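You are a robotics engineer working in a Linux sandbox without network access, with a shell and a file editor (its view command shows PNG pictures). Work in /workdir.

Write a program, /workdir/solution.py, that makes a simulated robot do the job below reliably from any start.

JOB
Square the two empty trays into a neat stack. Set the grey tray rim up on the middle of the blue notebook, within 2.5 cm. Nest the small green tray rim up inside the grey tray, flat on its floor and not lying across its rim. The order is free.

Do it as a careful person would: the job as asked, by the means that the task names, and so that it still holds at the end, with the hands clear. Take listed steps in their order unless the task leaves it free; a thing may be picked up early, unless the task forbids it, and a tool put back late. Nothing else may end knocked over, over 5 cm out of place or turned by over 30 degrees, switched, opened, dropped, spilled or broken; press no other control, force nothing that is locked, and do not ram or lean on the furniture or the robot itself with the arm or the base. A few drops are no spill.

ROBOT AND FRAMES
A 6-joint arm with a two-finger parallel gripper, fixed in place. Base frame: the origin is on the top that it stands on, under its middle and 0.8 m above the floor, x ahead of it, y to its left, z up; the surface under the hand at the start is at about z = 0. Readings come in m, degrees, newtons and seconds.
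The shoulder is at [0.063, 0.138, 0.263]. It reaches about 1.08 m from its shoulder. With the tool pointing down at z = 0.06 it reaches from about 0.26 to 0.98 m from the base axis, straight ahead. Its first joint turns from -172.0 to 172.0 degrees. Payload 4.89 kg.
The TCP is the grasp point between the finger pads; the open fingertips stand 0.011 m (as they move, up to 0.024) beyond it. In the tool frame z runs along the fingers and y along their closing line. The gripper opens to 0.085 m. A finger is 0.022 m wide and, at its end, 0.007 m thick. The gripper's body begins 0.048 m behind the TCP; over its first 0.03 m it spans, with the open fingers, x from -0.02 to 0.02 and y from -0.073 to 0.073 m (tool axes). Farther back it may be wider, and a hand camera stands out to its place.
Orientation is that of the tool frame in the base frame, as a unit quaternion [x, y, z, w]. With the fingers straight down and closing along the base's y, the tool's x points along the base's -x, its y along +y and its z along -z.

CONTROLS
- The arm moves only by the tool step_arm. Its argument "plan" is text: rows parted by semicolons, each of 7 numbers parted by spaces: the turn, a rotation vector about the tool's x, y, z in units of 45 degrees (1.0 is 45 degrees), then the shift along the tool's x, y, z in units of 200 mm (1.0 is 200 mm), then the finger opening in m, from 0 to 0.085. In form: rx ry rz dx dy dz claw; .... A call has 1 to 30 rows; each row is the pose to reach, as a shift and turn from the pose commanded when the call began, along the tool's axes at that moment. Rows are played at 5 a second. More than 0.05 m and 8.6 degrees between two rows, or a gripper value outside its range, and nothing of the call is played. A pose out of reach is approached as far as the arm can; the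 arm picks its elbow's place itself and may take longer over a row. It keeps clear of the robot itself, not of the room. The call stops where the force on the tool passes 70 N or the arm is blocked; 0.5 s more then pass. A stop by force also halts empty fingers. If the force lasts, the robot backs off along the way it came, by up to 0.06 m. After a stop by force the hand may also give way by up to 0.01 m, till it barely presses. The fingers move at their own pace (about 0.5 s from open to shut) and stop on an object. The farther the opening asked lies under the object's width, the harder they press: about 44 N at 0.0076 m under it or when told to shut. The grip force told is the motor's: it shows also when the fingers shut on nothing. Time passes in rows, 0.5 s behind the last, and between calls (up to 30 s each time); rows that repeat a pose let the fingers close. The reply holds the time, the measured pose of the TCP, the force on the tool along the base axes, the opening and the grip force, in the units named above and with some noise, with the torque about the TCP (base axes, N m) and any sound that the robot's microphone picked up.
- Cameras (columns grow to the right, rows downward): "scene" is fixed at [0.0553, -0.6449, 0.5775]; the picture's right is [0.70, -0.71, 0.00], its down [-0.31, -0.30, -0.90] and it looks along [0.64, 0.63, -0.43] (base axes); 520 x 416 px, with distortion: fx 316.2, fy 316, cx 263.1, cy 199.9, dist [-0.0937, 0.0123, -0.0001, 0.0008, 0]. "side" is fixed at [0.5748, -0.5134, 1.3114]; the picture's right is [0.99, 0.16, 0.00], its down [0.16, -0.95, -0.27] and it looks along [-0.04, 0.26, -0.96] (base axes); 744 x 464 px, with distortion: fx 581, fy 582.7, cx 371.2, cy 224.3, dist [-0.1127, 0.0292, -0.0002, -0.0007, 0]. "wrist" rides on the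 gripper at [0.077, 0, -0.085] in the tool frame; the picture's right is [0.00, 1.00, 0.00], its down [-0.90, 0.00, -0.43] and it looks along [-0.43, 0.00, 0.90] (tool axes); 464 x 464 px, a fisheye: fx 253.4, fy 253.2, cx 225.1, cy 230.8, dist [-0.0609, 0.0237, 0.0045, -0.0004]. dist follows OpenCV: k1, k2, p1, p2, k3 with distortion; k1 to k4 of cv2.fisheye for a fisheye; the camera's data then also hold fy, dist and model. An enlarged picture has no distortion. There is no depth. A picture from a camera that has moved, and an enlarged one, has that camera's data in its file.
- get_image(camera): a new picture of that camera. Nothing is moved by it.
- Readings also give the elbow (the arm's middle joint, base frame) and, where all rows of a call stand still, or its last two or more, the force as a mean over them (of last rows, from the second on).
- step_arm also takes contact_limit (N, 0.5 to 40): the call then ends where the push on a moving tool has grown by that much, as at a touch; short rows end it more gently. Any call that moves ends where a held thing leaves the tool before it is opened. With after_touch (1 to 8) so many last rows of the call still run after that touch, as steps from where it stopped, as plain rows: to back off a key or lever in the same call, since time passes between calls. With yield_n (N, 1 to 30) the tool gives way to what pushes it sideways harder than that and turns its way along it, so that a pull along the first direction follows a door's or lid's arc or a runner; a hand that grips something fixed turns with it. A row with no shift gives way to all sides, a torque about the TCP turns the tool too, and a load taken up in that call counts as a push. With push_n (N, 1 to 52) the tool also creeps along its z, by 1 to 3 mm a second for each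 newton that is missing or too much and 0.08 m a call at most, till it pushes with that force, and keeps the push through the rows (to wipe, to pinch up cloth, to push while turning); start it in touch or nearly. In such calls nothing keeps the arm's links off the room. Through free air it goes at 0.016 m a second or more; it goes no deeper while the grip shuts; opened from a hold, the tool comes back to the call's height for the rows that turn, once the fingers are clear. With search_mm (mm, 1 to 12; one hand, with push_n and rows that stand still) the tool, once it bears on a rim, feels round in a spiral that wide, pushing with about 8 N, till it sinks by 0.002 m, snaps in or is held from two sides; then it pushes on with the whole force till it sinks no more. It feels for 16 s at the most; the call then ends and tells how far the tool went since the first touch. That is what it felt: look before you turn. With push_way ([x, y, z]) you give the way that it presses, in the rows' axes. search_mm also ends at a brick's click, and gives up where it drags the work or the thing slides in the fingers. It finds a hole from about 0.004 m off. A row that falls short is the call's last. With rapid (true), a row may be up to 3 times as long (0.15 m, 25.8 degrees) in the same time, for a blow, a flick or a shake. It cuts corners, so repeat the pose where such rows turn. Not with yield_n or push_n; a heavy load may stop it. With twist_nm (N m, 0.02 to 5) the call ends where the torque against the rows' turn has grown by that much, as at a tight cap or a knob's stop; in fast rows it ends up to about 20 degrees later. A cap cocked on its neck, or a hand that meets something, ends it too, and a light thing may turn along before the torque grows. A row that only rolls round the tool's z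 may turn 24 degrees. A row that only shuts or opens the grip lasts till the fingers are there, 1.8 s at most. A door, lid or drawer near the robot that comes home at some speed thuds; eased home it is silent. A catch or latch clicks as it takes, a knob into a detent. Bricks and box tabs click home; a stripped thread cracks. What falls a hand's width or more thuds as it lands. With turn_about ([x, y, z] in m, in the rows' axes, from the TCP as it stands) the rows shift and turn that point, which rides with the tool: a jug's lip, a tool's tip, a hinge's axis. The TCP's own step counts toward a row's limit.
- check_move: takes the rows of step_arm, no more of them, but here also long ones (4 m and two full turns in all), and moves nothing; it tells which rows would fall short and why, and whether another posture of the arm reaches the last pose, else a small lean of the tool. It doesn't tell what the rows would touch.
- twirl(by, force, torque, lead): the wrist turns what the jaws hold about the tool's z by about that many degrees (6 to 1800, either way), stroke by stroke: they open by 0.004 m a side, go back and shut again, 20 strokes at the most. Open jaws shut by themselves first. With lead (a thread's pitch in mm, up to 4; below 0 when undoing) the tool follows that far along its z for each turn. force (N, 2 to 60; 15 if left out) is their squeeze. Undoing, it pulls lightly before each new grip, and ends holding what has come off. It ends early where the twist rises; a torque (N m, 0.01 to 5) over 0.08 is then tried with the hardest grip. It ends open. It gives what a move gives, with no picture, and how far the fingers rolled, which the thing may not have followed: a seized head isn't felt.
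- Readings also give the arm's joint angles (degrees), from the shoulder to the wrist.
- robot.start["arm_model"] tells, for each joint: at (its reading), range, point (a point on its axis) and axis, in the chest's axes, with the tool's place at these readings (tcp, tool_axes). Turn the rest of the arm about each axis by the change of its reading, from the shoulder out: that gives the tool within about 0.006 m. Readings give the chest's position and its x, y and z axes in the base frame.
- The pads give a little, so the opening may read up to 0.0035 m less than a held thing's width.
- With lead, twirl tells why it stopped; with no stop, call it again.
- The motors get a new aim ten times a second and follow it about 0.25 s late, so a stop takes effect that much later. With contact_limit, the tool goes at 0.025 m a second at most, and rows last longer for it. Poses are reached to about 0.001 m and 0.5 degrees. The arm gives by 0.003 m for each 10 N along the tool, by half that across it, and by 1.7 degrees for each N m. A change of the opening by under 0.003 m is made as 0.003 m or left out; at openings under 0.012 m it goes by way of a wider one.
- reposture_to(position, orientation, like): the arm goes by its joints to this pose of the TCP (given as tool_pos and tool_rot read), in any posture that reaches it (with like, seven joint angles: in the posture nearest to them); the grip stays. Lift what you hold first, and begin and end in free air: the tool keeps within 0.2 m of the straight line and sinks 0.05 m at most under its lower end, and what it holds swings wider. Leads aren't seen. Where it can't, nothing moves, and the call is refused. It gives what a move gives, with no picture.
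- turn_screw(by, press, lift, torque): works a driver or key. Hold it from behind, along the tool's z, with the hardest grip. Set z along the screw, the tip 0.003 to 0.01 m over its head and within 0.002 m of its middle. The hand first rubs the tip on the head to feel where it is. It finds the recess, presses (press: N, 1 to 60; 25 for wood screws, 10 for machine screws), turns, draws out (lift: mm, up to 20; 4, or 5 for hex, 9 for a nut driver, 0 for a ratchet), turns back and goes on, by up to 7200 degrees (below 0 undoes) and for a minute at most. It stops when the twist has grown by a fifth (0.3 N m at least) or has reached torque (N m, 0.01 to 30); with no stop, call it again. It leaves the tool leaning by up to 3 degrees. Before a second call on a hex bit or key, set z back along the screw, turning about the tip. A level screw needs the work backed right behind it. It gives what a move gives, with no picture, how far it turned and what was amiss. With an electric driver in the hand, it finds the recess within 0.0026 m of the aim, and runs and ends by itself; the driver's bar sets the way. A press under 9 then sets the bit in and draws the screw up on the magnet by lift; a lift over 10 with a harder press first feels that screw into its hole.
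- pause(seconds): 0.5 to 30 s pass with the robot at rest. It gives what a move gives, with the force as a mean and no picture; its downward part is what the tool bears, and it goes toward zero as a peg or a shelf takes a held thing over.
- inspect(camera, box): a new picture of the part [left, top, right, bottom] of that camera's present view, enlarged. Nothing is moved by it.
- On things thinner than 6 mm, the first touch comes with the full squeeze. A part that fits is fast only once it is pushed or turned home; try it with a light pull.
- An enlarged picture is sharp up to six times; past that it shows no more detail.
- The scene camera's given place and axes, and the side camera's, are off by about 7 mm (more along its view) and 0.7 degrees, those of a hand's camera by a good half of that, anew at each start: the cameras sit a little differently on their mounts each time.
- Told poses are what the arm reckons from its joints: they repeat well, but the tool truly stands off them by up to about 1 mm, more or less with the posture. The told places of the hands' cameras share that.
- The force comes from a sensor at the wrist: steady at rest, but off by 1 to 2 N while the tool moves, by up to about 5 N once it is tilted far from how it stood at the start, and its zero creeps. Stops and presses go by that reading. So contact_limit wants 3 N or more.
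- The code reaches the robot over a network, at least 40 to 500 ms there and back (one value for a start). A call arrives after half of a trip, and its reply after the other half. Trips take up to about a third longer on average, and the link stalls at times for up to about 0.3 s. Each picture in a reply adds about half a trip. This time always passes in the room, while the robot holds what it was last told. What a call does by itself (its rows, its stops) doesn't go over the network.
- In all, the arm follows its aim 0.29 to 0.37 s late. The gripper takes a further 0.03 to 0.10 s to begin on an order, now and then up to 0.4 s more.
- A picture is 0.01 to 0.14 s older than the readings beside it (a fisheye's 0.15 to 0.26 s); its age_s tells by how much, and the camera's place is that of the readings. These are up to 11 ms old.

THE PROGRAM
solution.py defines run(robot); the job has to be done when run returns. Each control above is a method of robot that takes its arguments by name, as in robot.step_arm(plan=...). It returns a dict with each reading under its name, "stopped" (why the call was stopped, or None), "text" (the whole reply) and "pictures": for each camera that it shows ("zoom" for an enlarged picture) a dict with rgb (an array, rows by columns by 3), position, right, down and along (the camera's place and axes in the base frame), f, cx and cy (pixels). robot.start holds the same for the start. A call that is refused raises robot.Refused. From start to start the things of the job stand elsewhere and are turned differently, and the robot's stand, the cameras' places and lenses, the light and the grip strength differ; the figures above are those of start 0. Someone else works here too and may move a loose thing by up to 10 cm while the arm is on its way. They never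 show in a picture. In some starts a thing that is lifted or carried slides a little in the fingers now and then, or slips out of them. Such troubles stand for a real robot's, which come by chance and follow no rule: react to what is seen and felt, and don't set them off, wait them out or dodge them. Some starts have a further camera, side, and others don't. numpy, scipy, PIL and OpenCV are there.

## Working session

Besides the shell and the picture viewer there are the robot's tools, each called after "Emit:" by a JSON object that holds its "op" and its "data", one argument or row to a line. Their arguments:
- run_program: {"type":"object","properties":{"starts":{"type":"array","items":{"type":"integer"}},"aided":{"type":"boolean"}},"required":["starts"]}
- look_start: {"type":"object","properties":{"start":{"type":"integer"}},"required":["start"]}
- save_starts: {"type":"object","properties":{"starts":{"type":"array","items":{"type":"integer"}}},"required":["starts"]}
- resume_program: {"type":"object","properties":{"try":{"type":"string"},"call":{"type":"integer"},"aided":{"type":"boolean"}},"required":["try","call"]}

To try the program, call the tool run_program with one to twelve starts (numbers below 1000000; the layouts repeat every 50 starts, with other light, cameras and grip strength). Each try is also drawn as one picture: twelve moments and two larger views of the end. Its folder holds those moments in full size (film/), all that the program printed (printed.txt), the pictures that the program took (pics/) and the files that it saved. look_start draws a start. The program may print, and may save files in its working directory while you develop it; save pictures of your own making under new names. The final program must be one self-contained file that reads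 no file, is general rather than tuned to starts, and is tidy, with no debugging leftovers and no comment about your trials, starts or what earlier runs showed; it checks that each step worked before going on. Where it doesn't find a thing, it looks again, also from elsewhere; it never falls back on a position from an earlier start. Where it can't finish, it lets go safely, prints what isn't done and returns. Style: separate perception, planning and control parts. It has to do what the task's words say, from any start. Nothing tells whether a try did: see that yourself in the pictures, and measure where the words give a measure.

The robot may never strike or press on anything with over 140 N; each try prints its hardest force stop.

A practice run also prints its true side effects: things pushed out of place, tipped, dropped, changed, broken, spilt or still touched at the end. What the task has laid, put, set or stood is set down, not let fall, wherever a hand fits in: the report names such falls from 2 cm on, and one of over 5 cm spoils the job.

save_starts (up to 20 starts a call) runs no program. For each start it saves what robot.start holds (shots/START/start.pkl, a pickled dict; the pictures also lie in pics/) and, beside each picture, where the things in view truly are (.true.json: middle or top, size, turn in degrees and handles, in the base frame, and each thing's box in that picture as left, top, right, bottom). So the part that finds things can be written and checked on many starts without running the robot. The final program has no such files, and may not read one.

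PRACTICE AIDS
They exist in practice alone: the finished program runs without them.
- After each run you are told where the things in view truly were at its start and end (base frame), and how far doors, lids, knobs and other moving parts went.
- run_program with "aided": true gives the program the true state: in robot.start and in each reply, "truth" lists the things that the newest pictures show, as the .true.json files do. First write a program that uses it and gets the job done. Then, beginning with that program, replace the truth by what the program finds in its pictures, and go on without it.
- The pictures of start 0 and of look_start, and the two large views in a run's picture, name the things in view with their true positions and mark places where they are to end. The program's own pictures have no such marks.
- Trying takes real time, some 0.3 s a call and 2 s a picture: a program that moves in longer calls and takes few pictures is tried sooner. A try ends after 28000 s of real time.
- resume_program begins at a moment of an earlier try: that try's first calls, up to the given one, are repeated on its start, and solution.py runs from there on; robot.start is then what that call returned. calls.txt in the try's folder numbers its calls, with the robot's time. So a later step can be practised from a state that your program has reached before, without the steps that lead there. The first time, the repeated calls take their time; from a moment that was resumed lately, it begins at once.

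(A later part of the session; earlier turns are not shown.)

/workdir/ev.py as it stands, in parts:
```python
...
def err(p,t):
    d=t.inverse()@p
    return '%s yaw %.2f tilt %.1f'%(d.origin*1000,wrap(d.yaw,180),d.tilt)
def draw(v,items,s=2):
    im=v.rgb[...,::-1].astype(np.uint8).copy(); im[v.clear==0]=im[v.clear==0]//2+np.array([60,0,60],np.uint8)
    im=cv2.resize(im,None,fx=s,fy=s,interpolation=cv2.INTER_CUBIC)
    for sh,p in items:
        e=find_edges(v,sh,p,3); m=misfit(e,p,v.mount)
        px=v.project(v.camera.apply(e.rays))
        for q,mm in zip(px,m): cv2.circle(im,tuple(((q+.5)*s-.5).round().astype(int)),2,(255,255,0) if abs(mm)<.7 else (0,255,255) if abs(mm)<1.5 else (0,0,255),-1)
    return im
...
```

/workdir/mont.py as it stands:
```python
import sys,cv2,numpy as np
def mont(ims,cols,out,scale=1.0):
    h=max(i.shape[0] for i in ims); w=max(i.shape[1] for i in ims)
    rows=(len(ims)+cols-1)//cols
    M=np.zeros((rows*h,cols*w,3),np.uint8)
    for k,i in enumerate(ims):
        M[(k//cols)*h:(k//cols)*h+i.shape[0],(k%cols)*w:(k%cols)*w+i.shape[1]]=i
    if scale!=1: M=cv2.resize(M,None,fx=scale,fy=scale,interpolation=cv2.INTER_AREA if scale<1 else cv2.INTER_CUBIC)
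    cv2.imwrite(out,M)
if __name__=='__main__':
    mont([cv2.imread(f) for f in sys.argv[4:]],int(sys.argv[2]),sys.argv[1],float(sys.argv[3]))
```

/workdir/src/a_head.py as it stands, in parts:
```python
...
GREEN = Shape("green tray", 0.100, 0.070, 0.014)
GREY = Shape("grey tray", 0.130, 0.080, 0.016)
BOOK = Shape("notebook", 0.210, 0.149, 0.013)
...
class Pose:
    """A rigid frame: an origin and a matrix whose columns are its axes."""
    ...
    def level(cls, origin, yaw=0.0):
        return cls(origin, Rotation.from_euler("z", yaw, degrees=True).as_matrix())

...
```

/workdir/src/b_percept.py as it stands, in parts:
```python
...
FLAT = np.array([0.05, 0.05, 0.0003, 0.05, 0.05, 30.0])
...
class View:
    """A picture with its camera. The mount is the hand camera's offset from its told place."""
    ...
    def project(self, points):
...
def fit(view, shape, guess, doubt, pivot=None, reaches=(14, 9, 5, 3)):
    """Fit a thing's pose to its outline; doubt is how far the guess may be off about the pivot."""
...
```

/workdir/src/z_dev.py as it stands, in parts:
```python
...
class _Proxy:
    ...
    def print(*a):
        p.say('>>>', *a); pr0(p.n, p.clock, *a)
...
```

```bash
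cd /workdir; cat > tr.sh <<'E'
#!/bin/sh
# compact trace: tr.sh run from to
awk -v a=$2 -v b=$3 '{ if ($1 ~ /^[0-9]+$/) n=$1; if (n>=a && n<=b) print }' runs/$1/trace.txt | sed -e 's#inspect/##; s#advance/##; s#/travel/move##; s#; the commanded pose now.*##; s# rows [0-9]*##; s#image wrist.* \(\#[0-9]*\)#pic \1#' | cut -c1-${4:-190}
E
chmod +x tr.sh; ./tr.sh 008_start11 45 66; echo; grep -n -B3 -A4 "truth notebook" runs/008_start13/trace.txt | tail -9 | cut -c1-170; ./tr.sh 008_start13 37 53; for k in 6 7 8 9 10 11 12 13; do echo $k $(grep -o "in hand.*" runs/008_start$k/trace.txt | tr -s ' ' | sed 's/in hand//;s/tilt //'); done
```

```text
45 pic #18
    seen grey tray [ 350.7 -220.7   -0. ] yaw 69.9 tilt 0.0 s1.00 n78  ERR [ 0.6 -0.5 -0. ] -0.1
46 73.4 pick/feel [0.3504, -0.2212, 0.0191] yaw -110.0 tilt 0.2 j6 51.0 F [0.3, 0.0, 0.2] w 0.0852 0.0  
47 74.9 pick/set_opening [0.3505, -0.2213, 0.0192] yaw -109.8 tilt 0.4 j6 51.0 F [0.6, -0.1, 0.0] w 0.08 17.0  
48 pic #19
    held grey tray [ 350.7 -220.9   -0.4] yaw 70.0 tilt 0.1 s1.00 n42  ERR [ 0.3 -0.7 -0.4] 0.0 in hand [ -0.4   0.1 -19.6] tilt 0.0
49 76.4 pick/rise/move [0.3506, -0.221, 0.0511] yaw -110.0 tilt 0.2 j6 51.1 F [0.5, 0.0, -0.2] w 0.0724 0.0 stopped in row 4: the held thing left the tool; the commanded pose is now the meas
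>>> Setback: the arm was stopped on its way.
50 77.7 back_out/release/set_opening [0.3506, -0.2211, 0.051] yaw -110.0 tilt 0.2 j6 51.1 F [0.6, 0.0, -0.1] w 0.0852 0.1  
51 79.5 back_out/release/rise/move [0.3503, -0.2208, 0.0911] yaw -110.0 tilt 0.2 j6 51.1 F [0.5, 0.0, -0.3] w 0.0852 0.1  
52 81.0 set_opening [0.3503, -0.2208, 0.091] yaw -110.0 tilt 0.2 j6 51.1 F [0.7, 0.1, -0.3] w 0.0184 0.0  
53 83.2 locate/_measure [0.3618, -0.2804, 0.1065] yaw -80.0 tilt 0.3 j6 18.2 F [0.7, 0.5, 0.0] w 0.0184 0.2  
54 pic #20
    seen green tray [ 352.6 -217.2    4.2] yaw 68.8 tilt 3.4 s0.99 n77  ERR [ 0.  -1.6  0.2] -0.2
55 85.1 locate/_measure [0.3614, -0.2793, 0.1164] yaw -80.1 tilt 0.2 j6 18.3 F [0.4, -0.1, 0.1] w 0.0184 0.0  
56 pic #21
    seen grey tray [ 349.7 -220.9   -0.4] yaw 69.9 tilt 0.0 s1.00 n78  ERR [ 0.4 -0.6 -0.4] -0.1
57 89.2 locate/_measure [0.7431, -0.3094, 0.1593] yaw -49.9 tilt 0.5 j6 15.2 F [0.4, -0.3, 0.0] w 0.0184 0.0  
58 pic #22
    seen notebook [ 7.047e+02 -2.638e+02  1.000e-01] yaw -32.9 tilt 0.0 s1.00 n87  ERR [ 0.7 -1.7 -0.4] 0.1
59 93.8 pick [0.3492, -0.2211, 0.0547] yaw -110.0 tilt 0.6 j6 51.1 F [0.3, 0.0, 0.2] w 0.0184 0.1  
60 95.3 pick/set_opening [0.3491, -0.2211, 0.0547] yaw -110.0 tilt 0.6 j6 51.1 F [0.4, 0.1, 0.1] w 0.0852 0.1  
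61 pic #23
    seen grey tray [ 3.499e+02 -2.205e+02 -3.000e-01] yaw 70.0 tilt 0.0 s1.00 n78  ERR [ 0.8 -0.6 -0.3] -0.0
62 98.8 pick/feel [0.3501, -0.221, 0.0183] yaw -110.0 tilt 0.6 j6 51.2 F [0.4, 0.3, 0.3] w 0.0852 0.0  
63 100.1 pick/set_opening [0.3501, -0.2209, 0.0185] yaw -110.0 tilt 0.6 j6 51.2 F [0.6, 0.1, 0.0] w 0.08 16.1  
64 pic #24
    held grey tray [ 350.2 -220.5   -0.4] yaw 70.0 tilt 0.1 s1.00 n40  ERR [ 0.8 -1.  -0.4] -0.0 in hand [ -0.4   0.  -18.9] tilt 0.1
65 101.9 pick/rise/move [0.3502, -0.2206, 0.0508] yaw -110.0 tilt 0.4 j6 51.2 F [0.4, -0.2, -1.3] w 0.08 16.5  
      truth grey tray [0.349, -0.221, 0.037] 70.0 0
      truth green tray [0.352, -0.217, 0.04] 69.0 0
66 106.2 stand_on_notebook/view_support/hover/move [0.7044, -0.2632, 0.0496] yaw -32.9 tilt 0.4 j6 -0.5 F [0.4, 0.2, -1.0] w 0.08 16.9  
      truth grey tray [0.704, -0.264, 0.031] 147.0 1
      truth green tray [0.701, -0.26, 0.034] 146.0 1

--
55-32 51.9 advance/release/rise/move rows 5 [0.334, -0.2626, 0.0733] yaw -19.9 tilt 1.6 j6 -43.6 F [0.5, -0.4, -0.8] w 0.0127 0.0  
56-33 53.3 inspect/set_opening rows 2 [0.334, -0.2627, 0.0732] yaw -19.9 tilt 1.6 j6 -43.6 F [0.5, -0.4, -0.8] w 0.0181 0.0  
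57-34 55.1 inspect/locate/_measure/travel/move rows 5 [0.4076, -0.2372, 0.0754] yaw -20.0 tilt 0.3 j6 -32.8 F [-0.2, 0.4, 0.9] w 0.0181 0.1  
58:      truth notebook [0.562, -0.222, 0.007] -2.0 0
59-35 image wrist inspect/locate/_measure/look #13
60-    seen green tray [ 349.8 -219.7    3. ] yaw 69.7 tilt 0.0 s0.95 n74  ERR [ 0.2  0.3 -1. ] -0.3
61-36 57.3 inspect/locate/_measure/travel/move rows 4 [0.4053, -0.2407, 0.084] yaw -20.0 tilt 0.3 j6 -33.3 F [0.4, -0.1, 1.2] w 0.0181 0.0  
62-37 image wrist inspect/locate/_measure/look #14
37 pic #14
    seen grey tray [ 348.1 -224.3   -0.8] yaw 69.9 tilt 0.0 s0.99 n77  ERR [-0.6  0.8 -0.8] -0.1
38 image scene locate/_spot/_likely_places #15
39 62.9 locate/_spot [0.6147, -0.2416, 0.4003] yaw -23.7 tilt 0.1 j6 -12.7 F [0.5, 0.8, -0.2] w 0.0181 0.0  
40 pic #16
    seen notebook [ 5.646e+02 -2.214e+02  1.000e-01] yaw 88.5 tilt 0.0 s1.00 n90  ERR [ 0.7 -2.5 -0.4] 0.5
41 66.5 locate/_measure [0.6195, -0.2462, 0.1599] yaw -23.7 tilt 0.1 j6 -12.8 F [0.2, 0.1, 0.2] w 0.0181 0.1  
42 pic #17
    seen notebook [ 5.641e+02 -2.215e+02 -3.000e-01] yaw 88.5 tilt 0.0 s1.00 n90  ERR [ 0.6 -2.  -0.8] 0.5
43 71.3 pick [0.3474, -0.2243, 0.0535] yaw -110.2 tilt 0.3 j6 50.7 F [1.1, 0.0, 0.8] w 0.0181 0.1  
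44 73.1 pick/set_opening [0.3475, -0.2243, 0.0535] yaw -110.2 tilt 0.2 j6 50.7 F [1.2, 0.0, 0.9] w 0.0853 0.0  
45 pic #18
    seen grey tray [ 3.484e+02 -2.237e+02 -3.000e-01] yaw 69.9 tilt 0.0 s1.00 n78  ERR [ 0.   0.7 -0.3] -0.1
46 76.6 pick/feel [0.3483, -0.2244, 0.0173] yaw -110.2 tilt 0.2 j6 50.8 F [1.1, 0.5, 0.5] w 0.0853 0.1  
47 78.6 pick/set_opening [0.3483, -0.2244, 0.0175] yaw -110.1 tilt 0.1 j6 50.8 F [-0.1, 0.5, 0.7] w 0.0799 22.8  
48 pic #19
    held grey tray [ 348.3 -223.7   -0.6] yaw 69.9 tilt 0.3 s1.00 n41  ERR [ 0.   0.8 -0.6] -0.1 in hand [ -0.6  -0.3 -18.1] tilt 0.3
49 80.5 pick/rise/move [0.3483, -0.224, 0.0507] yaw -110.1 tilt 0.1 j6 50.8 F [0.4, 0.1, -0.7] w 0.0799 22.7  
      truth grey tray [0.348, -0.224, 0.041] 70.0 0
      truth green tray [0.35, -0.219, 0.044] 70.0 0
50 83.7 stand_on_notebook/view_support/hover/move [0.5641, -0.2215, 0.0493] yaw -91.6 tilt 0.3 j6 53.9 F [-0.1, 0.5, -0.3] w 0.0799 22.6  
      truth grey tray [0.564, -0.221, 0.04] 88.0 0
      truth green tray [0.564, -0.216, 0.043] 88.0 0
51 pic #20
    held grey tray [ 563.6 -220.6   31.6] yaw 88.4 tilt 0.1 s1.00 n41  ERR [ 0.4  0.4 -0.4] 0.4 in hand [ -0.8  -0.5 -17.7] tilt 0.4
    seen notebook [ 563.9 -221.8   -0.9] yaw 88.6 tilt 0.0 s1.00 n48  ERR [ 0.3 -1.9 -1.4] 0.6
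52 85.7 stand_on_notebook/lower/move [0.5649, -0.2227, 0.0494] yaw -91.1 tilt 0.3 j6 53.4 F [0.0, 0.2, -0.3] w 0.0799 22.5  
      truth grey tray [0.565, -0.223, 0.04] 89.0 0
      truth green tray [0.565, -0.218, 0.043] 89.0 0
53 87.9 stand_on_notebook/lower/feel [0.5646, -0.223, 0.0308] yaw -91.3 tilt 0.2 j6 53.4 F [0.5, -0.1, 1.4] w 0.0799 22.3 stopped in row 7: the force on the tool changed by as much as was as
      truth grey tray [0.565, -0.223, 0.021] 89.0 0
      truth green tray [0.565, -0.218, 0.024] 89.0 0
6 [ -0.5 48.6 -30.2] 0.6 [ -0. 48.4 -31.2] 1.6 [ -0.9 48.3 -31.2] 0.7 [ -1.4 -0.5 -18.7] 0.2 [ -2.3 -0.7 -18.1] 0.3
7 [ -0.1 48.8 -29.8] 0.2 [ 0.3 48.7 -31.4] 1.6 [ 0.3 48.9 -31.4] 0.8 [ -1.1 0. -19.2] 0.0 [ -1.3 -0. -19.3] 0.0
8 [ 0.8 48.6 -30.9] 0.4 [ 0.7 48.4 -31.8] 1.4 [ 0.5 48.6 -32.3] 0.7 [ -0.9 -0.3 -19.1] 0.2 [ -1.2 -0.4 -18.8] 0.1
9 [ 1.1 48.4 -30.2] 0.7 [ 0.8 47.9 -31. ] 1.5 [ 0.2 48. -30.4] 0.7 [ -1.7 -0.9 -19.2] 0.3 [ -2. -0.9 -18.5] 0.5
10 [ 0.6 48.7 -30. ] 0.0 [ 1.1 48.5 -30.9] 0.8 [ 0.5 48.4 -30.9] 0.4 [ -0.4 -0.1 -18.9] 0.1 [ -0.8 0.2 -18.8] 0.1
11 [ -0.5 48.8 -30.3] 0.2 [ 0.2 48.7 -32.6] 0.9 [ 0.2 48.9 -31.5] 0.6 [ -0.4 0.1 -19.6] 0.0 [ -0.4 0. -18.9] 0.1 [ 0.2 0.5 -26.4] 1.0
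12 [ 0. 48.4 -29.8] 0.3 [ -0.4 48.2 -30.5] 1.1 [ -0.9 47.9 -30.3] 0.6 [ -0.8 -0.4 -19.1] 0.1 [ -1.6 -0.5 -18.7] 0.2
13 [ 0. 48.5 -29.2] 0.4 [ -0.4 48.4 -28.8] 0.0 [ 0.1 48.2 -30. ] 1.6 [ -0.6 -0.3 -18.1] 0.3 [ -0.8 -0.5 -17.7] 0.4
```

Emit:
{"op": "run_program", "data": {
  "starts": [14,15,16,17,18,19,20,21],
  "aided": true
}}

```text
start 14: the program ran to its end; ended at 116 s after 63 calls; force stops 0; side effects: none; picture: runs/009_start14/film.png
truly, at the start (base frame, m): grey cell tray middle [0.35, -0.22, 0.008], turned 70.0 degrees; notebook middle [0.561, -0.263, 0.007], turned -178.0 degrees; green pass tray middle [0.355, -0.211, 0.023], turned 10.0 degrees; soldering iron middle [0.491, -0.023, 0.139], turned 94.0 degrees; prototype circuit board middle [0.546, -0.017, 0.051], turned 2.0 degrees; alligator clip lever middle [0.549, 0.007, 0.058], turned to -0.2 degrees (shut -3.0, open 22.0); alligator clip middle [0.549, 0.021, 0.055], turned to -0.0 degrees (shut 0.0, open 90.0); bare circuit board middle [0.553, -0.069, 0.004], turned -180.0 degrees; iron rest middle [0.448, 0.007, 0.099], turned 0.0 degrees; syringe plunger middle [0.572, 0.001, 0.017], slid to 0.0 (shut 0.0, open 0.027); helping hands bar middle [0.602, 0.056, 0.067], turned to 0.0 degrees (shut 0.0, open 35.0); tweezers arm middle [0.616, -0.031, 0.007], turned to -0.0 degrees (shut 0.0, open 2.0); alligator clip lever middle [0.662, 0.026, 0.063], turned to -0.1 degrees (shut 0.0, open 22.0); tweezers middle [0.615, -0.033, 0.004], turned 0.0 degrees; solder paste syringe middle [0.628, 0.0, 0.015], turned 0.0 degrees; alligator clip middle [0.662, 0.034, 0.06], turned to 0.0 degrees (shut 0.0, open 90.0)
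truly, at the end (base frame, m): grey cell tray middle [0.557, -0.264, 0.021], turned 92.0 degrees; notebook middle [0.561, -0.263, 0.007], turned -178.0 degrees; green pass tray middle [0.556, -0.26, 0.024], turned 92.0 degrees; bare circuit board middle [0.553, -0.069, 0.004], turned -180.0 degrees; soldering iron middle [0.491, -0.023, 0.139], turned 94.0 degrees; prototype circuit board middle [0.546, -0.017, 0.051], turned 2.0 degrees; resistor middle [0.531, -0.036, 0.004], turned 0.0 degrees; tweezers middle [0.615, -0.033, 0.004], turned 0.0 degrees; tweezers arm middle [0.616, -0.031, 0.007], turned to -0.0 degrees (shut 0.0, open 2.0); alligator clip lever middle [0.549, 0.007, 0.058], turned to -0.2 degrees (shut -3.0, open 22.0); iron rest middle [0.448, 0.007, 0.099], turned 0.0 degrees; syringe plunger middle [0.572, 0.001, 0.017], slid to 0.0 (shut 0.0, open 0.027); alligator clip middle [0.549, 0.021, 0.055], turned to -0.0 degrees (shut 0.0, open 90.0); solder paste syringe middle [0.628, 0.0, 0.015], turned 0.0 degrees; helping hands bar middle [0.602, 0.056, 0.067], turned to 0.0 degrees (shut 0.0, open 35.0); silicone work mat middle [0.55, 0.059, 0.006], turned 0.0 degrees
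truly, parts that move: alligator clip lever turns from -3 (shut) to 22 (open) degrees: -0.2 at the start, -0.2 to -0.2 on the way, -0.2 at the end; alligator clip turns from 0 (shut) to 90 (open) degrees: -0 at the start, -0 to -0 on the way, -0 at the end; syringe plunger slides from 0 (shut) to 27 (open) mm: 0 at the start, 0 to 0 on the way, 0 at the end; helping hands bar turns from 0 (shut) to 35 (open) degrees: 0 at the start, 0 to 0 on the way, 0 at the end; tweezers arm turns from 0 (shut) to 2 (open) degrees: -0 at the start, -0 to -0 on the way, -0 at the end; alligator clip lever turns from 0 (shut) to 22 (open) degrees: -0.1 at the start, -0.1 to -0.1 on the way, -0.1 at the end; alligator clip turns from 0 (shut) to 90 (open) degrees: 0 at the start, 0 to 0 on the way, 0 at the end; alligator clip lever turns from -3 (shut) to 22 (open) degrees: -0.2 at the start, -0.2 to -0.2 on the way, -0.2 at the end
63 115.5 Done: the trays are nested and stand on the middle of the notebook.

start 15: the program ran to its end; ended at 185 s after 115 calls; force stops 0; side effects: none; picture: runs/009_start15/film.png
truly, at the start (base frame, m): grey cell tray middle [0.35, -0.22, 0.008], turned 70.0 degrees; notebook middle [0.686, -0.247, 0.007], turned 117.0 degrees; green pass tray middle [0.355, -0.211, 0.023], turned 10.0 degrees; soldering iron middle [0.491, -0.023, 0.139], turned 94.0 degrees
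truly, at the end (base frame, m): grey cell tray middle [0.35, -0.22, 0.008], turned 70.0 degrees; notebook middle [0.686, -0.247, 0.007], turned 117.0 degrees; green pass tray middle [0.355, -0.211, 0.023], turned 10.0 degrees; soldering iron middle [0.491, -0.023, 0.139], turned 94.0 degrees; iron rest middle [0.448, 0.007, 0.099], turned 0.0 degrees; bare circuit board middle [0.553, -0.069, 0.004], turned -180.0 degrees; prototype circuit board middle [0.546, -0.017, 0.051], turned 2.0 degrees; alligator clip lever middle [0.549, 0.007, 0.058], turned to -0.2 degrees (shut -3.0, open 22.0); iron cord middle [0.214, -0.014, 0.051]; alligator clip middle [0.549, 0.021, 0.055], turned to -0.0 degrees (shut 0.0, open 90.0); syringe plunger middle [0.572, 0.001, 0.017], slid to 0.0 (shut 0.0, open 0.027); tweezers arm middle [0.616, -0.031, 0.007], turned to -0.0 degrees (shut 0.0, open 2.0); tweezers middle [0.615, -0.033, 0.004], turned 0.0 degrees; solder paste syringe middle [0.628, 0.0, 0.015], turned 0.0 degrees; helping hands bar middle [0.602, 0.056, 0.067], turned to 0.0 degrees (shut 0.0, open 35.0); alligator clip lever middle [0.662, 0.026, 0.063], turned to -0.1 degrees (shut 0.0, open 22.0)
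truly, parts that move: alligator clip lever turns from -3 (shut) to 22 (open) degrees: -0.2 at the start, -0.2 to -0.2 on the way, -0.2 at the end; alligator clip turns from 0 (shut) to 90 (open) degrees: -0 at the start, -0 to -0 on the way, -0 at the end; alligator clip lever turns from -3 (shut) to 22 (open) degrees: -0.2 at the start, -0.2 to -0.2 on the way, -0.2 at the end; syringe plunger slides from 0 (shut) to 27 (open) mm: 0 at the start, 0 to 0 on the way, 0 at the end; tweezers arm turns from 0 (shut) to 2 (open) degrees: -0 at the start, -0 to -0 on the way, -0 at the end; helping hands bar turns from 0 (shut) to 35 (open) degrees: 0 at the start, 0 to 0 on the way, 0 at the end; alligator clip lever turns from 0 (shut) to 22 (open) degrees: -0.1 at the start, -0.1 to -0.1 on the way, -0.1 at the end
8 11.6 Setback: the grey tray is not where it was.
15 23.0 Setback: the grey tray is not where it was.
22 34.3 Setback: the grey tray is not where it was.
29 45.9 Setback: the grey tray is not where it was.
36 57.3 Setback: the grey tray is not where it was.
43 68.5 Setback: the grey tray is not where it was.
50 79.7 Setback: the grey tray is not where it was.
57 90.9 Setback: the grey tray is not where it was.
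64 102.1 Setback: the grey tray is not where it was.
71 113.4 Setback: the grey tray is not where it was.
78 124.6 Setback: the grey tray is not where it was.
85 135.8 Setback: the grey tray is not where it was.
92 147.1 Setback: the grey tray is not where it was.
99 158.5 Setback: the grey tray is not where it was.
106 169.6 Setback: the grey tray is not where it was.
113 180.8 Setback: the grey tray is not where it was.
115 185.0 Not done: the green tray is not seen flat inside the grey tray.
115 185.0 Not done: the grey tray is not seen on the middle of the notebook.

start 16: the program ran to its end; ended at 91 s after 63 calls; force stops 0; side effects: none; picture: runs/009_start16/film.png
truly, at the start (base frame, m): grey cell tray middle [0.35, -0.22, 0.008], turned 70.0 degrees; notebook middle [0.552, -0.251, 0.007], turned -150.0 degrees; green pass tray middle [0.355, -0.211, 0.023], turned 10.0 degrees; soldering iron middle [0.491, -0.023, 0.139], turned 94.0 degrees; alligator clip lever middle [0.549, 0.007, 0.058], turned to -0.2 degrees (shut -3.0, open 22.0); prototype circuit board middle [0.546, -0.017, 0.051], turned 2.0 degrees; alligator clip middle [0.549, 0.021, 0.055], turned to -0.0 degrees (shut 0.0, open 90.0); helping hands bar middle [0.602, 0.056, 0.067], turned to 0.0 degrees (shut 0.0, open 35.0); alligator clip lever middle [0.662, 0.026, 0.063], turned to -0.1 degrees (shut 0.0, open 22.0); alligator clip middle [0.662, 0.034, 0.06], turned to 0.0 degrees (shut 0.0, open 90.0); syringe plunger middle [0.572, 0.001, 0.017], slid to 0.0 (shut 0.0, open 0.027); solder paste syringe middle [0.628, 0.0, 0.015], turned 0.0 degrees; tweezers arm middle [0.616, -0.031, 0.007], turned to -0.0 degrees (shut 0.0, open 2.0); bare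 circuit board middle [0.553, -0.069, 0.004], turned -180.0 degrees; tweezers middle [0.615, -0.033, 0.004], turned 0.0 degrees; iron rest middle [0.448, 0.007, 0.099], turned 0.0 degrees
truly, at the end (base frame, m): grey cell tray middle [0.55, -0.253, 0.021], turned 120.0 degrees; notebook middle [0.552, -0.251, 0.007], turned -150.0 degrees; green pass tray middle [0.548, -0.25, 0.024], turned 120.0 degrees; bare circuit board middle [0.553, -0.069, 0.004], turned -180.0 degrees; soldering iron middle [0.491, -0.023, 0.139], turned 94.0 degrees; prototype circuit board middle [0.546, -0.017, 0.051], turned 2.0 degrees; tweezers middle [0.615, -0.033, 0.004], turned 0.0 degrees; tweezers arm middle [0.616, -0.031, 0.007], turned to -0.0 degrees (shut 0.0, open 2.0); resistor middle [0.531, -0.036, 0.004], turned 0.0 degrees; alligator clip lever middle [0.549, 0.007, 0.058], turned to -0.2 degrees (shut -3.0, open 22.0); syringe plunger middle [0.572, 0.001, 0.017], slid to 0.0 (shut 0.0, open 0.027); chip inductor middle [0.576, -0.005, 0.004], turned 0.0 degrees; solder paste syringe middle [0.628, 0.0, 0.015], turned 0.0 degrees; alligator clip middle [0.549, 0.021, 0.055], turned to -0.0 degrees (shut 0.0, open 90.0); iron rest middle [0.448, 0.007, 0.099], turned 0.0 degrees; helping hands bar middle [0.602, 0.056, 0.067], turned to 0.0 degrees (shut 0.0, open 35.0)
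truly, parts that move: alligator clip lever turns from -3 (shut) to 22 (open) degrees: -0.2 at the start, -0.2 to -0.2 on the way, -0.2 at the end; alligator clip turns from 0 (shut) to 90 (open) degrees: -0 at the start, -0 to -0 on the way, -0 at the end; helping hands bar turns from 0 (shut) to 35 (open) degrees: 0 at the start, 0 to 0 on the way, 0 at the end; alligator clip lever turns from 0 (shut) to 22 (open) degrees: -0.1 at the start, -0.1 to -0.1 on the way, -0.1 at the end; alligator clip turns from 0 (shut) to 90 (open) degrees: 0 at the start, 0 to 0 on the way, 0 at the end; syringe plunger slides from 0 (shut) to 27 (open) mm: 0 at the start, 0 to 0 on the way, 0 at the end; tweezers arm turns from 0 (shut) to 2 (open) degrees: -0 at the start, -0 to -0 on the way, -0 at the end; alligator clip turns from 0 (shut) to 90 (open) degrees: -0 at the start, -0 to -0 on the way, -0 at the end
63 91.3 Done: the trays are nested and stand on the middle of the notebook.

start 17: the program ran to its end; ended at 111 s after 63 calls; force stops 0; side effects: none; picture: runs/009_start17/film.png
truly, at the start (base frame, m): grey cell tray middle [0.35, -0.22, 0.008], turned 70.0 degrees; notebook middle [0.686, -0.218, 0.007], turned 75.0 degrees; green pass tray middle [0.355, -0.211, 0.023], turned 10.0 degrees
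truly, at the end (base frame, m): grey cell tray middle [0.688, -0.216, 0.021], turned 165.0 degrees; notebook middle [0.686, -0.218, 0.007], turned 75.0 degrees; green pass tray middle [0.685, -0.215, 0.024], turned 166.0 degrees; antistatic brush middle [0.865, -0.082, 0.008], turned 0.0 degrees; hot plate switch middle [0.908, -0.058, 0.03], turned to -12.0 degrees (shut -12.0, open 12.0); tweezers middle [0.615, -0.033, 0.004], turned 0.0 degrees; tweezers arm middle [0.616, -0.031, 0.007], turned to -0.0 degrees (shut 0.0, open 2.0); alligator clip lever middle [0.662, 0.026, 0.063], turned to -0.1 degrees (shut 0.0, open 22.0); alligator clip middle [0.662, 0.034, 0.06], turned to 0.0 degrees (shut 0.0, open 90.0); bare circuit board middle [0.553, -0.069, 0.004], turned -180.0 degrees; reflow hot plate middle [0.87, 0.01, 0.036], turned 0.0 degrees; solder paste syringe middle [0.628, 0.0, 0.015], turned 0.0 degrees; prototype circuit board middle [0.546, -0.017, 0.051], turned 2.0 degrees; syringe plunger middle [0.572, 0.001, 0.017], slid to 0.0 (shut 0.0, open 0.027); alligator clip lever middle [0.549, 0.007, 0.058], turned to -0.2 degrees (shut -3.0, open 22.0); resistor middle [0.531, -0.036, 0.004], turned 0.0 degrees
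truly, parts that move: alligator clip lever turns from -3 (shut) to 22 (open) degrees: -0.2 at the start, -0.2 to -0.2 on the way, -0.2 at the end; alligator clip lever turns from -3 (shut) to 22 (open) degrees: -0.2 at the start, -0.2 to -0.2 on the way, -0.2 at the end; alligator clip turns from 0 (shut) to 90 (open) degrees: -0 at the start, -0 to -0 on the way, 0 at the end; syringe plunger slides from 0 (shut) to 27 (open) mm: 0 at the start, 0 to 0 on the way, 0 at the end; tweezers arm turns from 0 (shut) to 2 (open) degrees: -0 at the start, -0 to -0 on the way, -0 at the end; helping hands bar turns from 0 (shut) to 35 (open) degrees: 0 at the start, 0 to 0 on the way, 0 at the end; alligator clip lever turns from 0 (shut) to 22 (open) degrees: -0.1 at the start, -0.1 to -0.1 on the way, -0.1 at the end; alligator clip lever turns from 0 (shut) to 22 (open) degrees: -0.1 at the start, -0.1 to -0.1 on the way, -0.1 at the end
63 111.0 Done: the trays are nested and stand on the middle of the notebook.

start 18: the program ran to its end; ended at 97 s after 63 calls; force stops 0; side effects: none; picture: runs/009_start18/film.png
truly, at the start (base frame, m): grey cell tray middle [0.35, -0.22, 0.008], turned 70.0 degrees; notebook middle [0.737, -0.266, 0.007], turned -168.0 degrees; green pass tray middle [0.355, -0.211, 0.023], turned 10.0 degrees; soldering iron middle [0.491, -0.023, 0.139], turned 94.0 degrees; alligator clip lever middle [0.549, 0.007, 0.058], turned to -0.2 degrees (shut -3.0, open 22.0); prototype circuit board middle [0.546, -0.017, 0.051], turned 2.0 degrees; alligator clip middle [0.549, 0.021, 0.055], turned to -0.0 degrees (shut 0.0, open 90.0); helping hands bar middle [0.602, 0.056, 0.067], turned to 0.0 degrees (shut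 0.0, open 35.0); alligator clip lever middle [0.662, 0.026, 0.063], turned to -0.1 degrees (shut 0.0, open 22.0); alligator clip middle [0.662, 0.034, 0.06], turned to 0.0 degrees (shut 0.0, open 90.0); iron rest middle [0.448, 0.007, 0.099], turned 0.0 degrees; syringe plunger middle [0.572, 0.001, 0.017], slid to 0.0 (shut 0.0, open 0.027); solder paste syringe middle [0.628, 0.0, 0.015], turned 0.0 degrees; bare circuit board middle [0.553, -0.069, 0.004], turned -180.0 degrees; tweezers arm middle [0.616, -0.031, 0.007], turned to -0.0 degrees (shut 0.0, open 2.0); tweezers middle [0.615, -0.033, 0.004], turned 0.0 degrees
truly, at the end (base frame, m): grey cell tray middle [0.734, -0.268, 0.021], turned 102.0 degrees; notebook middle [0.737, -0.266, 0.007], turned -168.0 degrees; green pass tray middle [0.733, -0.264, 0.024], turned 102.0 degrees; antistatic brush middle [0.865, -0.082, 0.008], turned 0.0 degrees; hot plate switch middle [0.908, -0.058, 0.03], turned to -12.0 degrees (shut -12.0, open 12.0); tweezers middle [0.615, -0.033, 0.004], turned 0.0 degrees; tweezers arm middle [0.616, -0.031, 0.007], turned to -0.0 degrees (shut 0.0, open 2.0); bare circuit board middle [0.553, -0.069, 0.004], turned -180.0 degrees; alligator clip lever middle [0.662, 0.026, 0.063], turned to -0.1 degrees (shut 0.0, open 22.0); reflow hot plate middle [0.87, 0.01, 0.036], turned 0.0 degrees; solder paste syringe middle [0.628, 0.0, 0.015], turned 0.0 degrees; prototype circuit board middle [0.546, -0.017, 0.051], turned 2.0 degrees; syringe plunger middle [0.572, 0.001, 0.017], slid to 0.0 (shut 0.0, open 0.027); alligator clip lever middle [0.549, 0.007, 0.058], turned to -0.2 degrees (shut -3.0, open 22.0); soldering iron middle [0.491, -0.023, 0.139], turned 94.0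 degrees; alligator clip middle [0.549, 0.021, 0.055], turned to -0.0 degrees (shut 0.0, open 90.0)
truly, parts that move: alligator clip lever turns from -3 (shut) to 22 (open) degrees: -0.2 at the start, -0.2 to -0.2 on the way, -0.2 at the end; alligator clip turns from 0 (shut) to 90 (open) degrees: -0 at the start, -0 to -0 on the way, -0 at the end; helping hands bar turns from 0 (shut) to 35 (open) degrees: 0 at the start, 0 to 0 on the way, 0 at the end; alligator clip lever turns from 0 (shut) to 22 (open) degrees: -0.1 at the start, -0.1 to -0.1 on the way, -0.1 at the end; alligator clip turns from 0 (shut) to 90 (open) degrees: 0 at the start, 0 to 0 on the way, 0 at the end; syringe plunger slides from 0 (shut) to 27 (open) mm: 0 at the start, 0 to 0 on the way, 0 at the end; tweezers arm turns from 0 (shut) to 2 (open) degrees: -0 at the start, -0 to -0 on the way, -0 at the end; alligator clip lever turns from -3 (shut) to 22 (open) degrees: -0.2 at the start, -0.2 to -0.2 on the way, -0.2 at the end
63 97.0 Done: the trays are nested and stand on the middle of the notebook.

start 19: the program ran to its end; ended at 96 s after 63 calls; force stops 0; side effects: none; picture: runs/009_start19/film.png
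truly, at the start (base frame, m): grey cell tray middle [0.35, -0.22, 0.008], turned 70.0 degrees; notebook middle [0.658, -0.219, 0.007], turned -169.0 degrees; green pass tray middle [0.355, -0.211, 0.023], turned 10.0 degrees; soldering iron middle [0.491, -0.023, 0.139], turned 94.0 degrees; prototype circuit board middle [0.546, -0.017, 0.051], turned 2.0 degrees; bare circuit board middle [0.553, -0.069, 0.004], turned -180.0 degrees; alligator clip lever middle [0.549, 0.007, 0.058], turned to -0.2 degrees (shut -3.0, open 22.0); iron rest middle [0.448, 0.007, 0.099], turned 0.0 degrees; alligator clip middle [0.549, 0.021, 0.055], turned to -0.0 degrees (shut 0.0, open 90.0); tweezers arm middle [0.616, -0.031, 0.007], turned to -0.0 degrees (shut 0.0, open 2.0); tweezers middle [0.615, -0.033, 0.004], turned 0.0 degrees; syringe plunger middle [0.572, 0.001, 0.017], slid to 0.0 (shut 0.0, open 0.027)
truly, at the end (base frame, m): grey cell tray middle [0.655, -0.22, 0.021], turned 101.0 degrees; notebook middle [0.658, -0.219, 0.007], turned -169.0 degrees; green pass tray middle [0.655, -0.216, 0.024], turned 101.0 degrees; bare circuit board middle [0.553, -0.069, 0.004], turned -180.0 degrees; tweezers middle [0.615, -0.033, 0.004], turned 0.0 degrees; tweezers arm middle [0.616, -0.031, 0.007], turned to -0.0 degrees (shut 0.0, open 2.0); prototype circuit board middle [0.546, -0.017, 0.051], turned 2.0 degrees; soldering iron middle [0.491, -0.023, 0.139], turned 94.0 degrees; solder paste syringe middle [0.628, 0.0, 0.015], turned 0.0 degrees; alligator clip lever middle [0.662, 0.026, 0.063], turned to -0.1 degrees (shut 0.0, open 22.0); resistor middle [0.531, -0.036, 0.004], turned 0.0 degrees; alligator clip lever middle [0.549, 0.007, 0.058],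 turned to -0.2 degrees (shut -3.0, open 22.0); syringe plunger middle [0.572, 0.001, 0.017], slid to 0.0 (shut 0.0, open 0.027); alligator clip middle [0.662, 0.034, 0.06], turned to 0.0 degrees (shut 0.0, open 90.0); antistatic brush middle [0.865, -0.082, 0.008], turned 0.0 degrees; alligator clip middle [0.549, 0.021, 0.055], turned to -0.0 degrees (shut 0.0, open 90.0)
truly, parts that move: alligator clip lever turns from -3 (shut) to 22 (open) degrees: -0.2 at the start, -0.2 to -0.2 on the way, -0.2 at the end; alligator clip turns from 0 (shut) to 90 (open) degrees: -0 at the start, -0 to -0 on the way, -0 at the end; tweezers arm turns from 0 (shut) to 2 (open) degrees: -0 at the start, -0 to -0 on the way, -0 at the end; syringe plunger slides from 0 (shut) to 27 (open) mm: 0 at the start, 0 to 0 on the way, 0 at the end; alligator clip lever turns from -3 (shut) to 22 (open) degrees: -0.2 at the start, -0.2 to -0.2 on the way, -0.2 at the end; helping hands bar turns from 0 (shut) to 35 (open) degrees: 0 at the start, 0 to 0 on the way, 0 at the end; alligator clip lever turns from 0 (shut) to 22 (open) degrees: -0.1 at the start, -0.1 to -0.1 on the way, -0.1 at the end; alligator clip lever turns from 0 (shut) to 22 (open) degrees: -0.1 at the start, -0.1 to -0.1 on the way, -0.1 at the end
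63 96.0 Done: the trays are nested and stand on the middle of the notebook.

start 20: the program ran to its end; ended at 164 s after 115 calls; force stops 0; side effects: none; picture: runs/009_start20/film.png
truly, at the start (base frame, m): grey cell tray middle [0.35, -0.22, 0.008], turned 70.0 degrees; notebook middle [0.543, -0.249, 0.007], turned -16.0 degrees; green pass tray middle [0.355, -0.211, 0.023], turned 10.0 degrees; soldering iron middle [0.491, -0.023, 0.139], turned 94.0 degrees; prototype circuit board middle [0.546, -0.017, 0.051], turned 2.0 degrees; alligator clip lever middle [0.549, 0.007, 0.058], turned to -0.2 degrees (shut -3.0, open 22.0); alligator clip middle [0.549, 0.021, 0.055], turned to -0.0 degrees (shut 0.0, open 90.0); alligator clip lever middle [0.662, 0.026, 0.063], turned to -0.1 degrees (shut 0.0, open 22.0); helping hands bar middle [0.602, 0.056, 0.067], turned to 0.0 degrees (shut 0.0, open 35.0); bare circuit board middle [0.553, -0.069, 0.004], turned -180.0 degrees; tweezers arm middle [0.616, -0.031, 0.007], turned to -0.0 degrees (shut 0.0, open 2.0); iron rest middle [0.448, 0.007, 0.099], turned 0.0 degrees; tweezers middle [0.615, -0.033, 0.004], turned 0.0 degrees; solder paste syringe middle [0.628, 0.0, 0.015], turned 0.0 degrees; helping hands stand middle [0.608, 0.065, 0.033], turned 0.0 degrees; silicone work mat middle [0.55, 0.059, 0.006], turned 0.0 degrees
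truly, at the end (base frame, m): grey cell tray middle [0.35, -0.22, 0.008], turned 70.0 degrees; notebook middle [0.543, -0.249, 0.007], turned -16.0 degrees; green pass tray middle [0.355, -0.211, 0.023], turned 10.0 degrees; soldering iron middle [0.491, -0.023, 0.139], turned 94.0 degrees; iron rest middle [0.448, 0.007, 0.099], turned 0.0 degrees; bare circuit board middle [0.553, -0.069, 0.004], turned -180.0 degrees; prototype circuit board middle [0.546, -0.017, 0.051], turned 2.0 degrees; iron cord middle [0.214, -0.014, 0.051]; alligator clip middle [0.549, 0.021, 0.055], turned to -0.0 degrees (shut 0.0, open 90.0); tweezers arm middle [0.616, -0.031, 0.007], turned to -0.0 degrees (shut 0.0, open 2.0); tweezers middle [0.615, -0.033, 0.004], turned 0.0 degrees; solder paste syringe middle [0.628, 0.0, 0.015], turned 0.0 degrees; helping hands bar middle [0.602, 0.056, 0.067], turned to 0.0 degrees (shut 0.0, open 35.0); alligator clip lever middle [0.662, 0.026, 0.063], turned to -0.1 degrees (shut 0.0, open 22.0); alligator clip middle [0.662, 0.034, 0.06], turned to 0.0 degrees (shut 0.0, open 90.0); silicone work mat middle [0.55, 0.059, 0.006], turned 0.0 degrees
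truly, parts that move: alligator clip lever turns from -3 (shut) to 22 (open) degrees: -0.2 at the start, -0.2 to -0.2 on the way, -0.2 at the end; alligator clip turns from 0 (shut) to 90 (open) degrees: -0 at the start, -0 to -0 on the way, -0 at the end; alligator clip lever turns from 0 (shut) to 22 (open) degrees: -0.1 at the start, -0.1 to -0.1 on the way, -0.1 at the end; helping hands bar turns from 0 (shut) to 35 (open) degrees: 0 at the start, 0 to 0 on the way, 0 at the end; tweezers arm turns from 0 (shut) to 2 (open) degrees: -0 at the start, -0 to -0 on the way, -0 at the end; alligator clip turns from 0 (shut) to 90 (open) degrees: -0 at the start, -0 to -0 on the way, -0 at the end; alligator clip turns from 0 (shut) to 90 (open) degrees: 0 at the start, 0 to 0 on the way, 0 at the end; alligator clip lever turns from 0 (shut) to 22 (open) degrees: -0.1 at the start, -0.1 to -0.1 on the way, -0.1 at the end
8 10.2 Setback: the grey tray is not where it was.
15 20.3 Setback: the grey tray is not where it was.
22 30.2 Setback: the grey tray is not where it was.
29 40.3 Setback: the grey tray is not where it was.
36 50.4 Setback: the grey tray is not where it was.
43 60.6 Setback: the grey tray is not where it was.
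50 70.5 Setback: the grey tray is not where it was.
57 80.5 Setback: the grey tray is not where it was.
64 90.4 Setback: the grey tray is not where it was.
71 100.2 Setback: the grey tray is not where it was.
78 110.1 Setback: the grey tray is not where it was.
85 120.1 Setback: the grey tray is not where it was.
92 130.2 Setback: the grey tray is not where it was.
99 140.3 Setback: the grey tray is not where it was.
106 150.2 Setback: the grey tray is not where it was.
113 160.3 Setback: the grey tray is not where it was.
115 164.2 Not done: the green tray is not seen flat inside the grey tray.
115 164.2 Not done: the grey tray is not seen on the middle of the notebook.

start 21: the program ran to its end; ended at 108 s after 67 calls; force stops 0; side effects: none; picture: runs/009_start21/film.png
truly, at the start (base frame, m): grey cell tray middle [0.35, -0.22, 0.008], turned 70.0 degrees; notebook middle [0.708, -0.256, 0.007], turned -33.0 degrees; green pass tray middle [0.355, -0.211, 0.023], turned 10.0 degrees; soldering iron middle [0.491, -0.023, 0.139], turned 94.0 degrees; prototype circuit board middle [0.546, -0.017, 0.051], turned 2.0 degrees; alligator clip lever middle [0.549, 0.007, 0.058], turned to -0.2 degrees (shut -3.0, open 22.0); bare circuit board middle [0.553, -0.069, 0.004], turned -180.0 degrees; iron rest middle [0.448, 0.007, 0.099], turned 0.0 degrees; alligator clip middle [0.549, 0.021, 0.055], turned to -0.0 degrees (shut 0.0, open 90.0); tweezers arm middle [0.616, -0.031, 0.007], turned to -0.0 degrees (shut 0.0, open 2.0); tweezers middle [0.615, -0.033, 0.004], turned 0.0 degrees; helping hands bar middle [0.602, 0.056, 0.067], turned to 0.0 degrees (shut 0.0, open 35.0); solder paste syringe middle [0.628, 0.0, 0.015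], turned 0.0 degrees; alligator clip lever middle [0.662, 0.026, 0.063], turned to -0.1 degrees (shut 0.0, open 22.0); alligator clip middle [0.662, 0.034, 0.06], turned to 0.0 degrees (shut 0.0, open 90.0); silicone work mat middle [0.55, 0.059, 0.006], turned 0.0 degrees
truly, at the end (base frame, m): grey cell tray middle [0.71, -0.259, 0.021], turned 57.0 degrees; notebook middle [0.708, -0.256, 0.007], turned -33.0 degrees; green pass tray middle [0.713, -0.256, 0.024], turned 57.0 degrees; bare circuit board middle [0.553, -0.069, 0.004], turned -180.0 degrees; tweezers middle [0.615, -0.033, 0.004], turned 0.0 degrees; tweezers arm middle [0.616, -0.031, 0.007], turned to -0.0 degrees (shut 0.0, open 2.0); prototype circuit board middle [0.546, -0.017, 0.051], turned 2.0 degrees; antistatic brush middle [0.865, -0.082, 0.008], turned 0.0 degrees; soldering iron middle [0.491, -0.023, 0.139], turned 94.0 degrees; solder paste syringe middle [0.628, 0.0, 0.015], turned 0.0 degrees; alligator clip lever middle [0.662, 0.026, 0.063], turned to -0.1 degrees (shut 0.0, open 22.0); resistor middle [0.531, -0.036, 0.004], turned 0.0 degrees; alligator clip lever middle [0.549, 0.007, 0.058], turned to -0.2 degrees (shut -3.0, open 22.0); syringe plunger middle [0.572, 0.001, 0.017], slid to 0.0 (shut 0.0, open 0.027); hot plate switch middle [0.908, -0.058, 0.03], turned to -12.0 degrees (shut -12.0, open 12.0); alligator clip middle [0.549, 0.021, 0.055], turned to -0.0 degrees (shut 0.0, open 90.0)
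truly, parts that move: alligator clip lever turns from -3 (shut) to 22 (open) degrees: -0.2 at the start, -0.2 to -0.2 on the way, -0.2 at the end; alligator clip turns from 0 (shut) to 90 (open) degrees: -0 at the start, -0 to -0 on the way, -0 at the end; tweezers arm turns from 0 (shut) to 2 (open) degrees: -0 at the start, -0 to -0 on the way, -0 at the end; helping hands bar turns from 0 (shut) to 35 (open) degrees: 0 at the start, 0 to 0 on the way, 0 at the end; alligator clip lever turns from 0 (shut) to 22 (open) degrees: -0.1 at the start, -0.1 to -0.1 on the way, -0.1 at the end; alligator clip turns from 0 (shut) to 90 (open) degrees: 0 at the start, 0 to 0 on the way, 0 at the end; alligator clip lever turns from -3 (shut) to 22 (open) degrees: -0.2 at the start, -0.2 to -0.2 on the way, -0.2 at the end; alligator clip turns from 0 (shut) to 90 (open) degrees: -0 at the start, -0 to -0 on the way, -0 at the end
67 107.5 Done: the trays are nested and stand on the middle of the notebook.
```

```bash
cd /workdir; ./tr.sh 009_start15 3 8 150; ./tr.sh 009_start20 3 8 150; ./tr.sh 009_start21 25 34 170
cat > lg.py <<'E'
from ev import *
SN={s.name:s for s in (GREEN,GREY,BOOK)}
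def load(run): return pickle.load(open(f'runs/{run}/log.pkl','rb'))
def vw(e,mount=None):
    if e['cam']!='wrist': return View(e['pic'])
    return View(e['pic'],mount or Pose(*e['mount']),Pose(*e['hand']),e['width'])
def tp(e,sh):
    t=e['truth'][sh.name]; return Pose.level([*t['centre'][:2],t['centre'][2]-sh.height/2],t['yaw']+(90 if sh is BOOK else 0))
E
cat > t7.py <<'E'
from lg import *
ims=[]
for run in ('009_start15','009_start20'):
    L=load(run); e=L[3]; v=vw(e); g=tp(e,GREY)
    s=fit(v,GREY,g,FLAT); print(err(s.pose,g),s.support,s.agreeing)
    c=v.project(g.origin[None])[0]*5; x,y=int(c[0]),int(c[1])
    ims.append(draw(v,[(GREY,s.pose)],5)[max(0,y-450):y+450,x-450:x+450])
mont(ims,2,'view/a.png')
E
python3 t7.py
```

```text
3 5.5 calibrate/_spot [0.4132, -0.2338, 0.3994] yaw -33.4 tilt 0.2 j6 -18.7 F [-0.2, -0.9, 0.2] w 0.0184 0.0  
4 pic #1
    seen green tray [ 354.2 -215.2   11.9] yaw 11.6 tilt 19.7 s0.91 n71  ERR [-3.3 -2.4 -4.5] 1.6
5 7.9 calibrate/_spot [0.4029, -0.2507, 0.4004] yaw -36.0 tilt 0.2 j6 -18.7 F [-0.7, 0.2, -0.4] w 0.0184 0.0  
6 pic #2
    seen grey tray [ 3.479e+02 -2.204e+02 -3.000e-01] yaw 69.2 tilt 0.0 s0.85 n46  ERR [-1.1  1.8 -0.3] -0.8
7 11.6 calibrate [0.395, -0.2572, 0.2004] yaw -37.4 tilt 0.2 j6 -18.6 F [-0.5, -0.5, 0.6] w 0.0184 0.2  
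8 pic #3
    seen grey tray [ 350.7 -220.3   -0.4] yaw 69.7 tilt 0.0 s0.51 n28  ERR [-0.  -0.8 -0.4] -0.3
    seen green tray [ 353.2 -213.8    5.6] yaw 9.6 tilt 6.7 s0.90 n70  ERR [ -1.5  -2.7 -10.5] -0.4
>>> Setback: the grey tray is not where it was.
3 5.1 calibrate/_spot [0.401, -0.2467, 0.3999] yaw -35.7 tilt 0.2 j6 -18.7 F [0.1, 0.3, 0.0] w 0.0182 0.0  
4 pic #1
    seen green tray [ 355.3 -214.    11.6] yaw 11.7 tilt 18.2 s0.94 n73  ERR [-2.2 -2.1 -4.8] 1.7
5 7.1 calibrate/_spot [0.4037, -0.2495, 0.3998] yaw -35.7 tilt 0.1 j6 -18.6 F [0.3, 0.8, 0.1] w 0.0182 0.0  
6 pic #2
    seen grey tray [ 3.494e+02 -2.196e+02 -2.000e-01] yaw 69.8 tilt 0.0 s0.87 n45  ERR [ 0.2  0.7 -0.2] -0.2
7 10.2 calibrate [0.3978, -0.2561, 0.2008] yaw -37.3 tilt 0.1 j6 -18.3 F [-0.3, 0.1, 0.0] w 0.0182 0.0  
8 pic #3
    seen grey tray [ 350.8 -220.    -0.5] yaw 68.8 tilt 0.0 s0.56 n30  ERR [ 0.2 -0.7 -0.5] -1.2
    seen green tray [ 356.  -214.7    4.5] yaw 11.7 tilt 11.4 s0.96 n75  ERR [ -0.9  -3.2 -11.6] 1.7
>>> Setback: the grey tray is not where it was.
25 42.1 nest/view_support/hover/move [0.4247, -0.2473, 0.0613] yaw -19.8 tilt 0.3 j6 -32.0 F [-0.5, -0.5, -0.7] w 0.0029 22.2  
      truth green tray [0.441, -0.201, 0.039] 70.0 0
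26 pic #11
    held green tray [ 440.7 -201.4   30.7] yaw 70.3 tilt 0.6 s1.00 n48  ERR [-0.5  0.2 -1.3] 0.3 in hand [ -0.4  48.6 -30.6] tilt 0.9
    seen grey tray [ 349.3 -220.3   -0.6] yaw 70.2 tilt 0.0 s1.00 n78  ERR [-0.5  0.6 -0.6] 0.2
27 44.9 nest/hover/move [0.3348, -0.2634, 0.0538] yaw -19.8 tilt 0.7 j6 -44.2 F [0.1, -0.4, -0.2] w 0.0029 22.3  
      truth green tray [0.351, -0.217, 0.032] 70.0 1
28 pic #12
    held green tray [ 350.1 -217.1   23.2] yaw 70.3 tilt 0.3 s0.98 n47  ERR [-0.4  0.8 -1.8] 0.3 in hand [ -1.   48.7 -30.7] tilt 0.5
    seen grey tray [ 348.3 -216.9   13. ] yaw 72.5 tilt 0.0 s0.60 n25  ERR [ 2.4  2.7 13. ] 2.5
29 47.7 nest/view_support/hover/move [0.4248, -0.2482, 0.0622] yaw -19.8 tilt 0.7 j6 -31.9 F [-0.4, 0.0, -1.0] w 0.0029 22.7  
      truth green tray [0.441, -0.202, 0.04] 70.0 1
30 pic #13
    held green tray [ 440.6 -202.1   31. ] yaw 70.3 tilt 0.3 s0.98 n47  ERR [-0.2  0.4 -2. ] 0.3 in hand [ -0.7  48.7 -31.3] tilt 0.8
    seen grey tray [ 349.5 -220.4   -0.4] yaw 70.2 tilt 0.0 s1.00 n78  ERR [-0.5  0.4 -0.4] 0.2
31 50.5 nest/hover/move [0.3341, -0.2635, 0.0546] yaw -20.3 tilt 0.7 j6 -43.8 F [0.2, -0.4, -1.1] w 0.0029 22.5  
      truth green tray [0.351, -0.217, 0.032] 70.0 1
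32 pic #14
    held green tray [ 350.1 -217.3   23.6] yaw 70.2 tilt 0.5 s0.96 n47  ERR [-0.6  0.7 -1.4] 0.2 in hand [ -0.5  48.8 -31.1] tilt 0.4
    seen grey tray [ 351.3 -219.8    0. ] yaw 72.3 tilt 0.0 s0.88 n28  ERR [ 0.6 -1.2  0. ] 2.3
33 52.3 nest/lower/move [0.3349, -0.2643, 0.0546] yaw -20.3 tilt 0.5 j6 -44.1 F [0.1, -0.2, -0.6] w 0.0029 22.5  
34 54.6 nest/lower/feel [0.3343, -0.2637, 0.0331] yaw -20.3 tilt 0.4 j6 -44.2 F [0.4, 0.4, 1.1] w 0.0029 22.5 stopped in row 8: the force on the tool changed by as much a
      truth green tray [0.351, -0.217, 0.011] 70.0 0
[-0.04 -0.87 -0.38] yaw -0.21 tilt 0.0 0.4909090909090909 27
[ 0.22 -0.73 -0.54] yaw -1.21 tilt 0.0 0.5555555555555556 30
```

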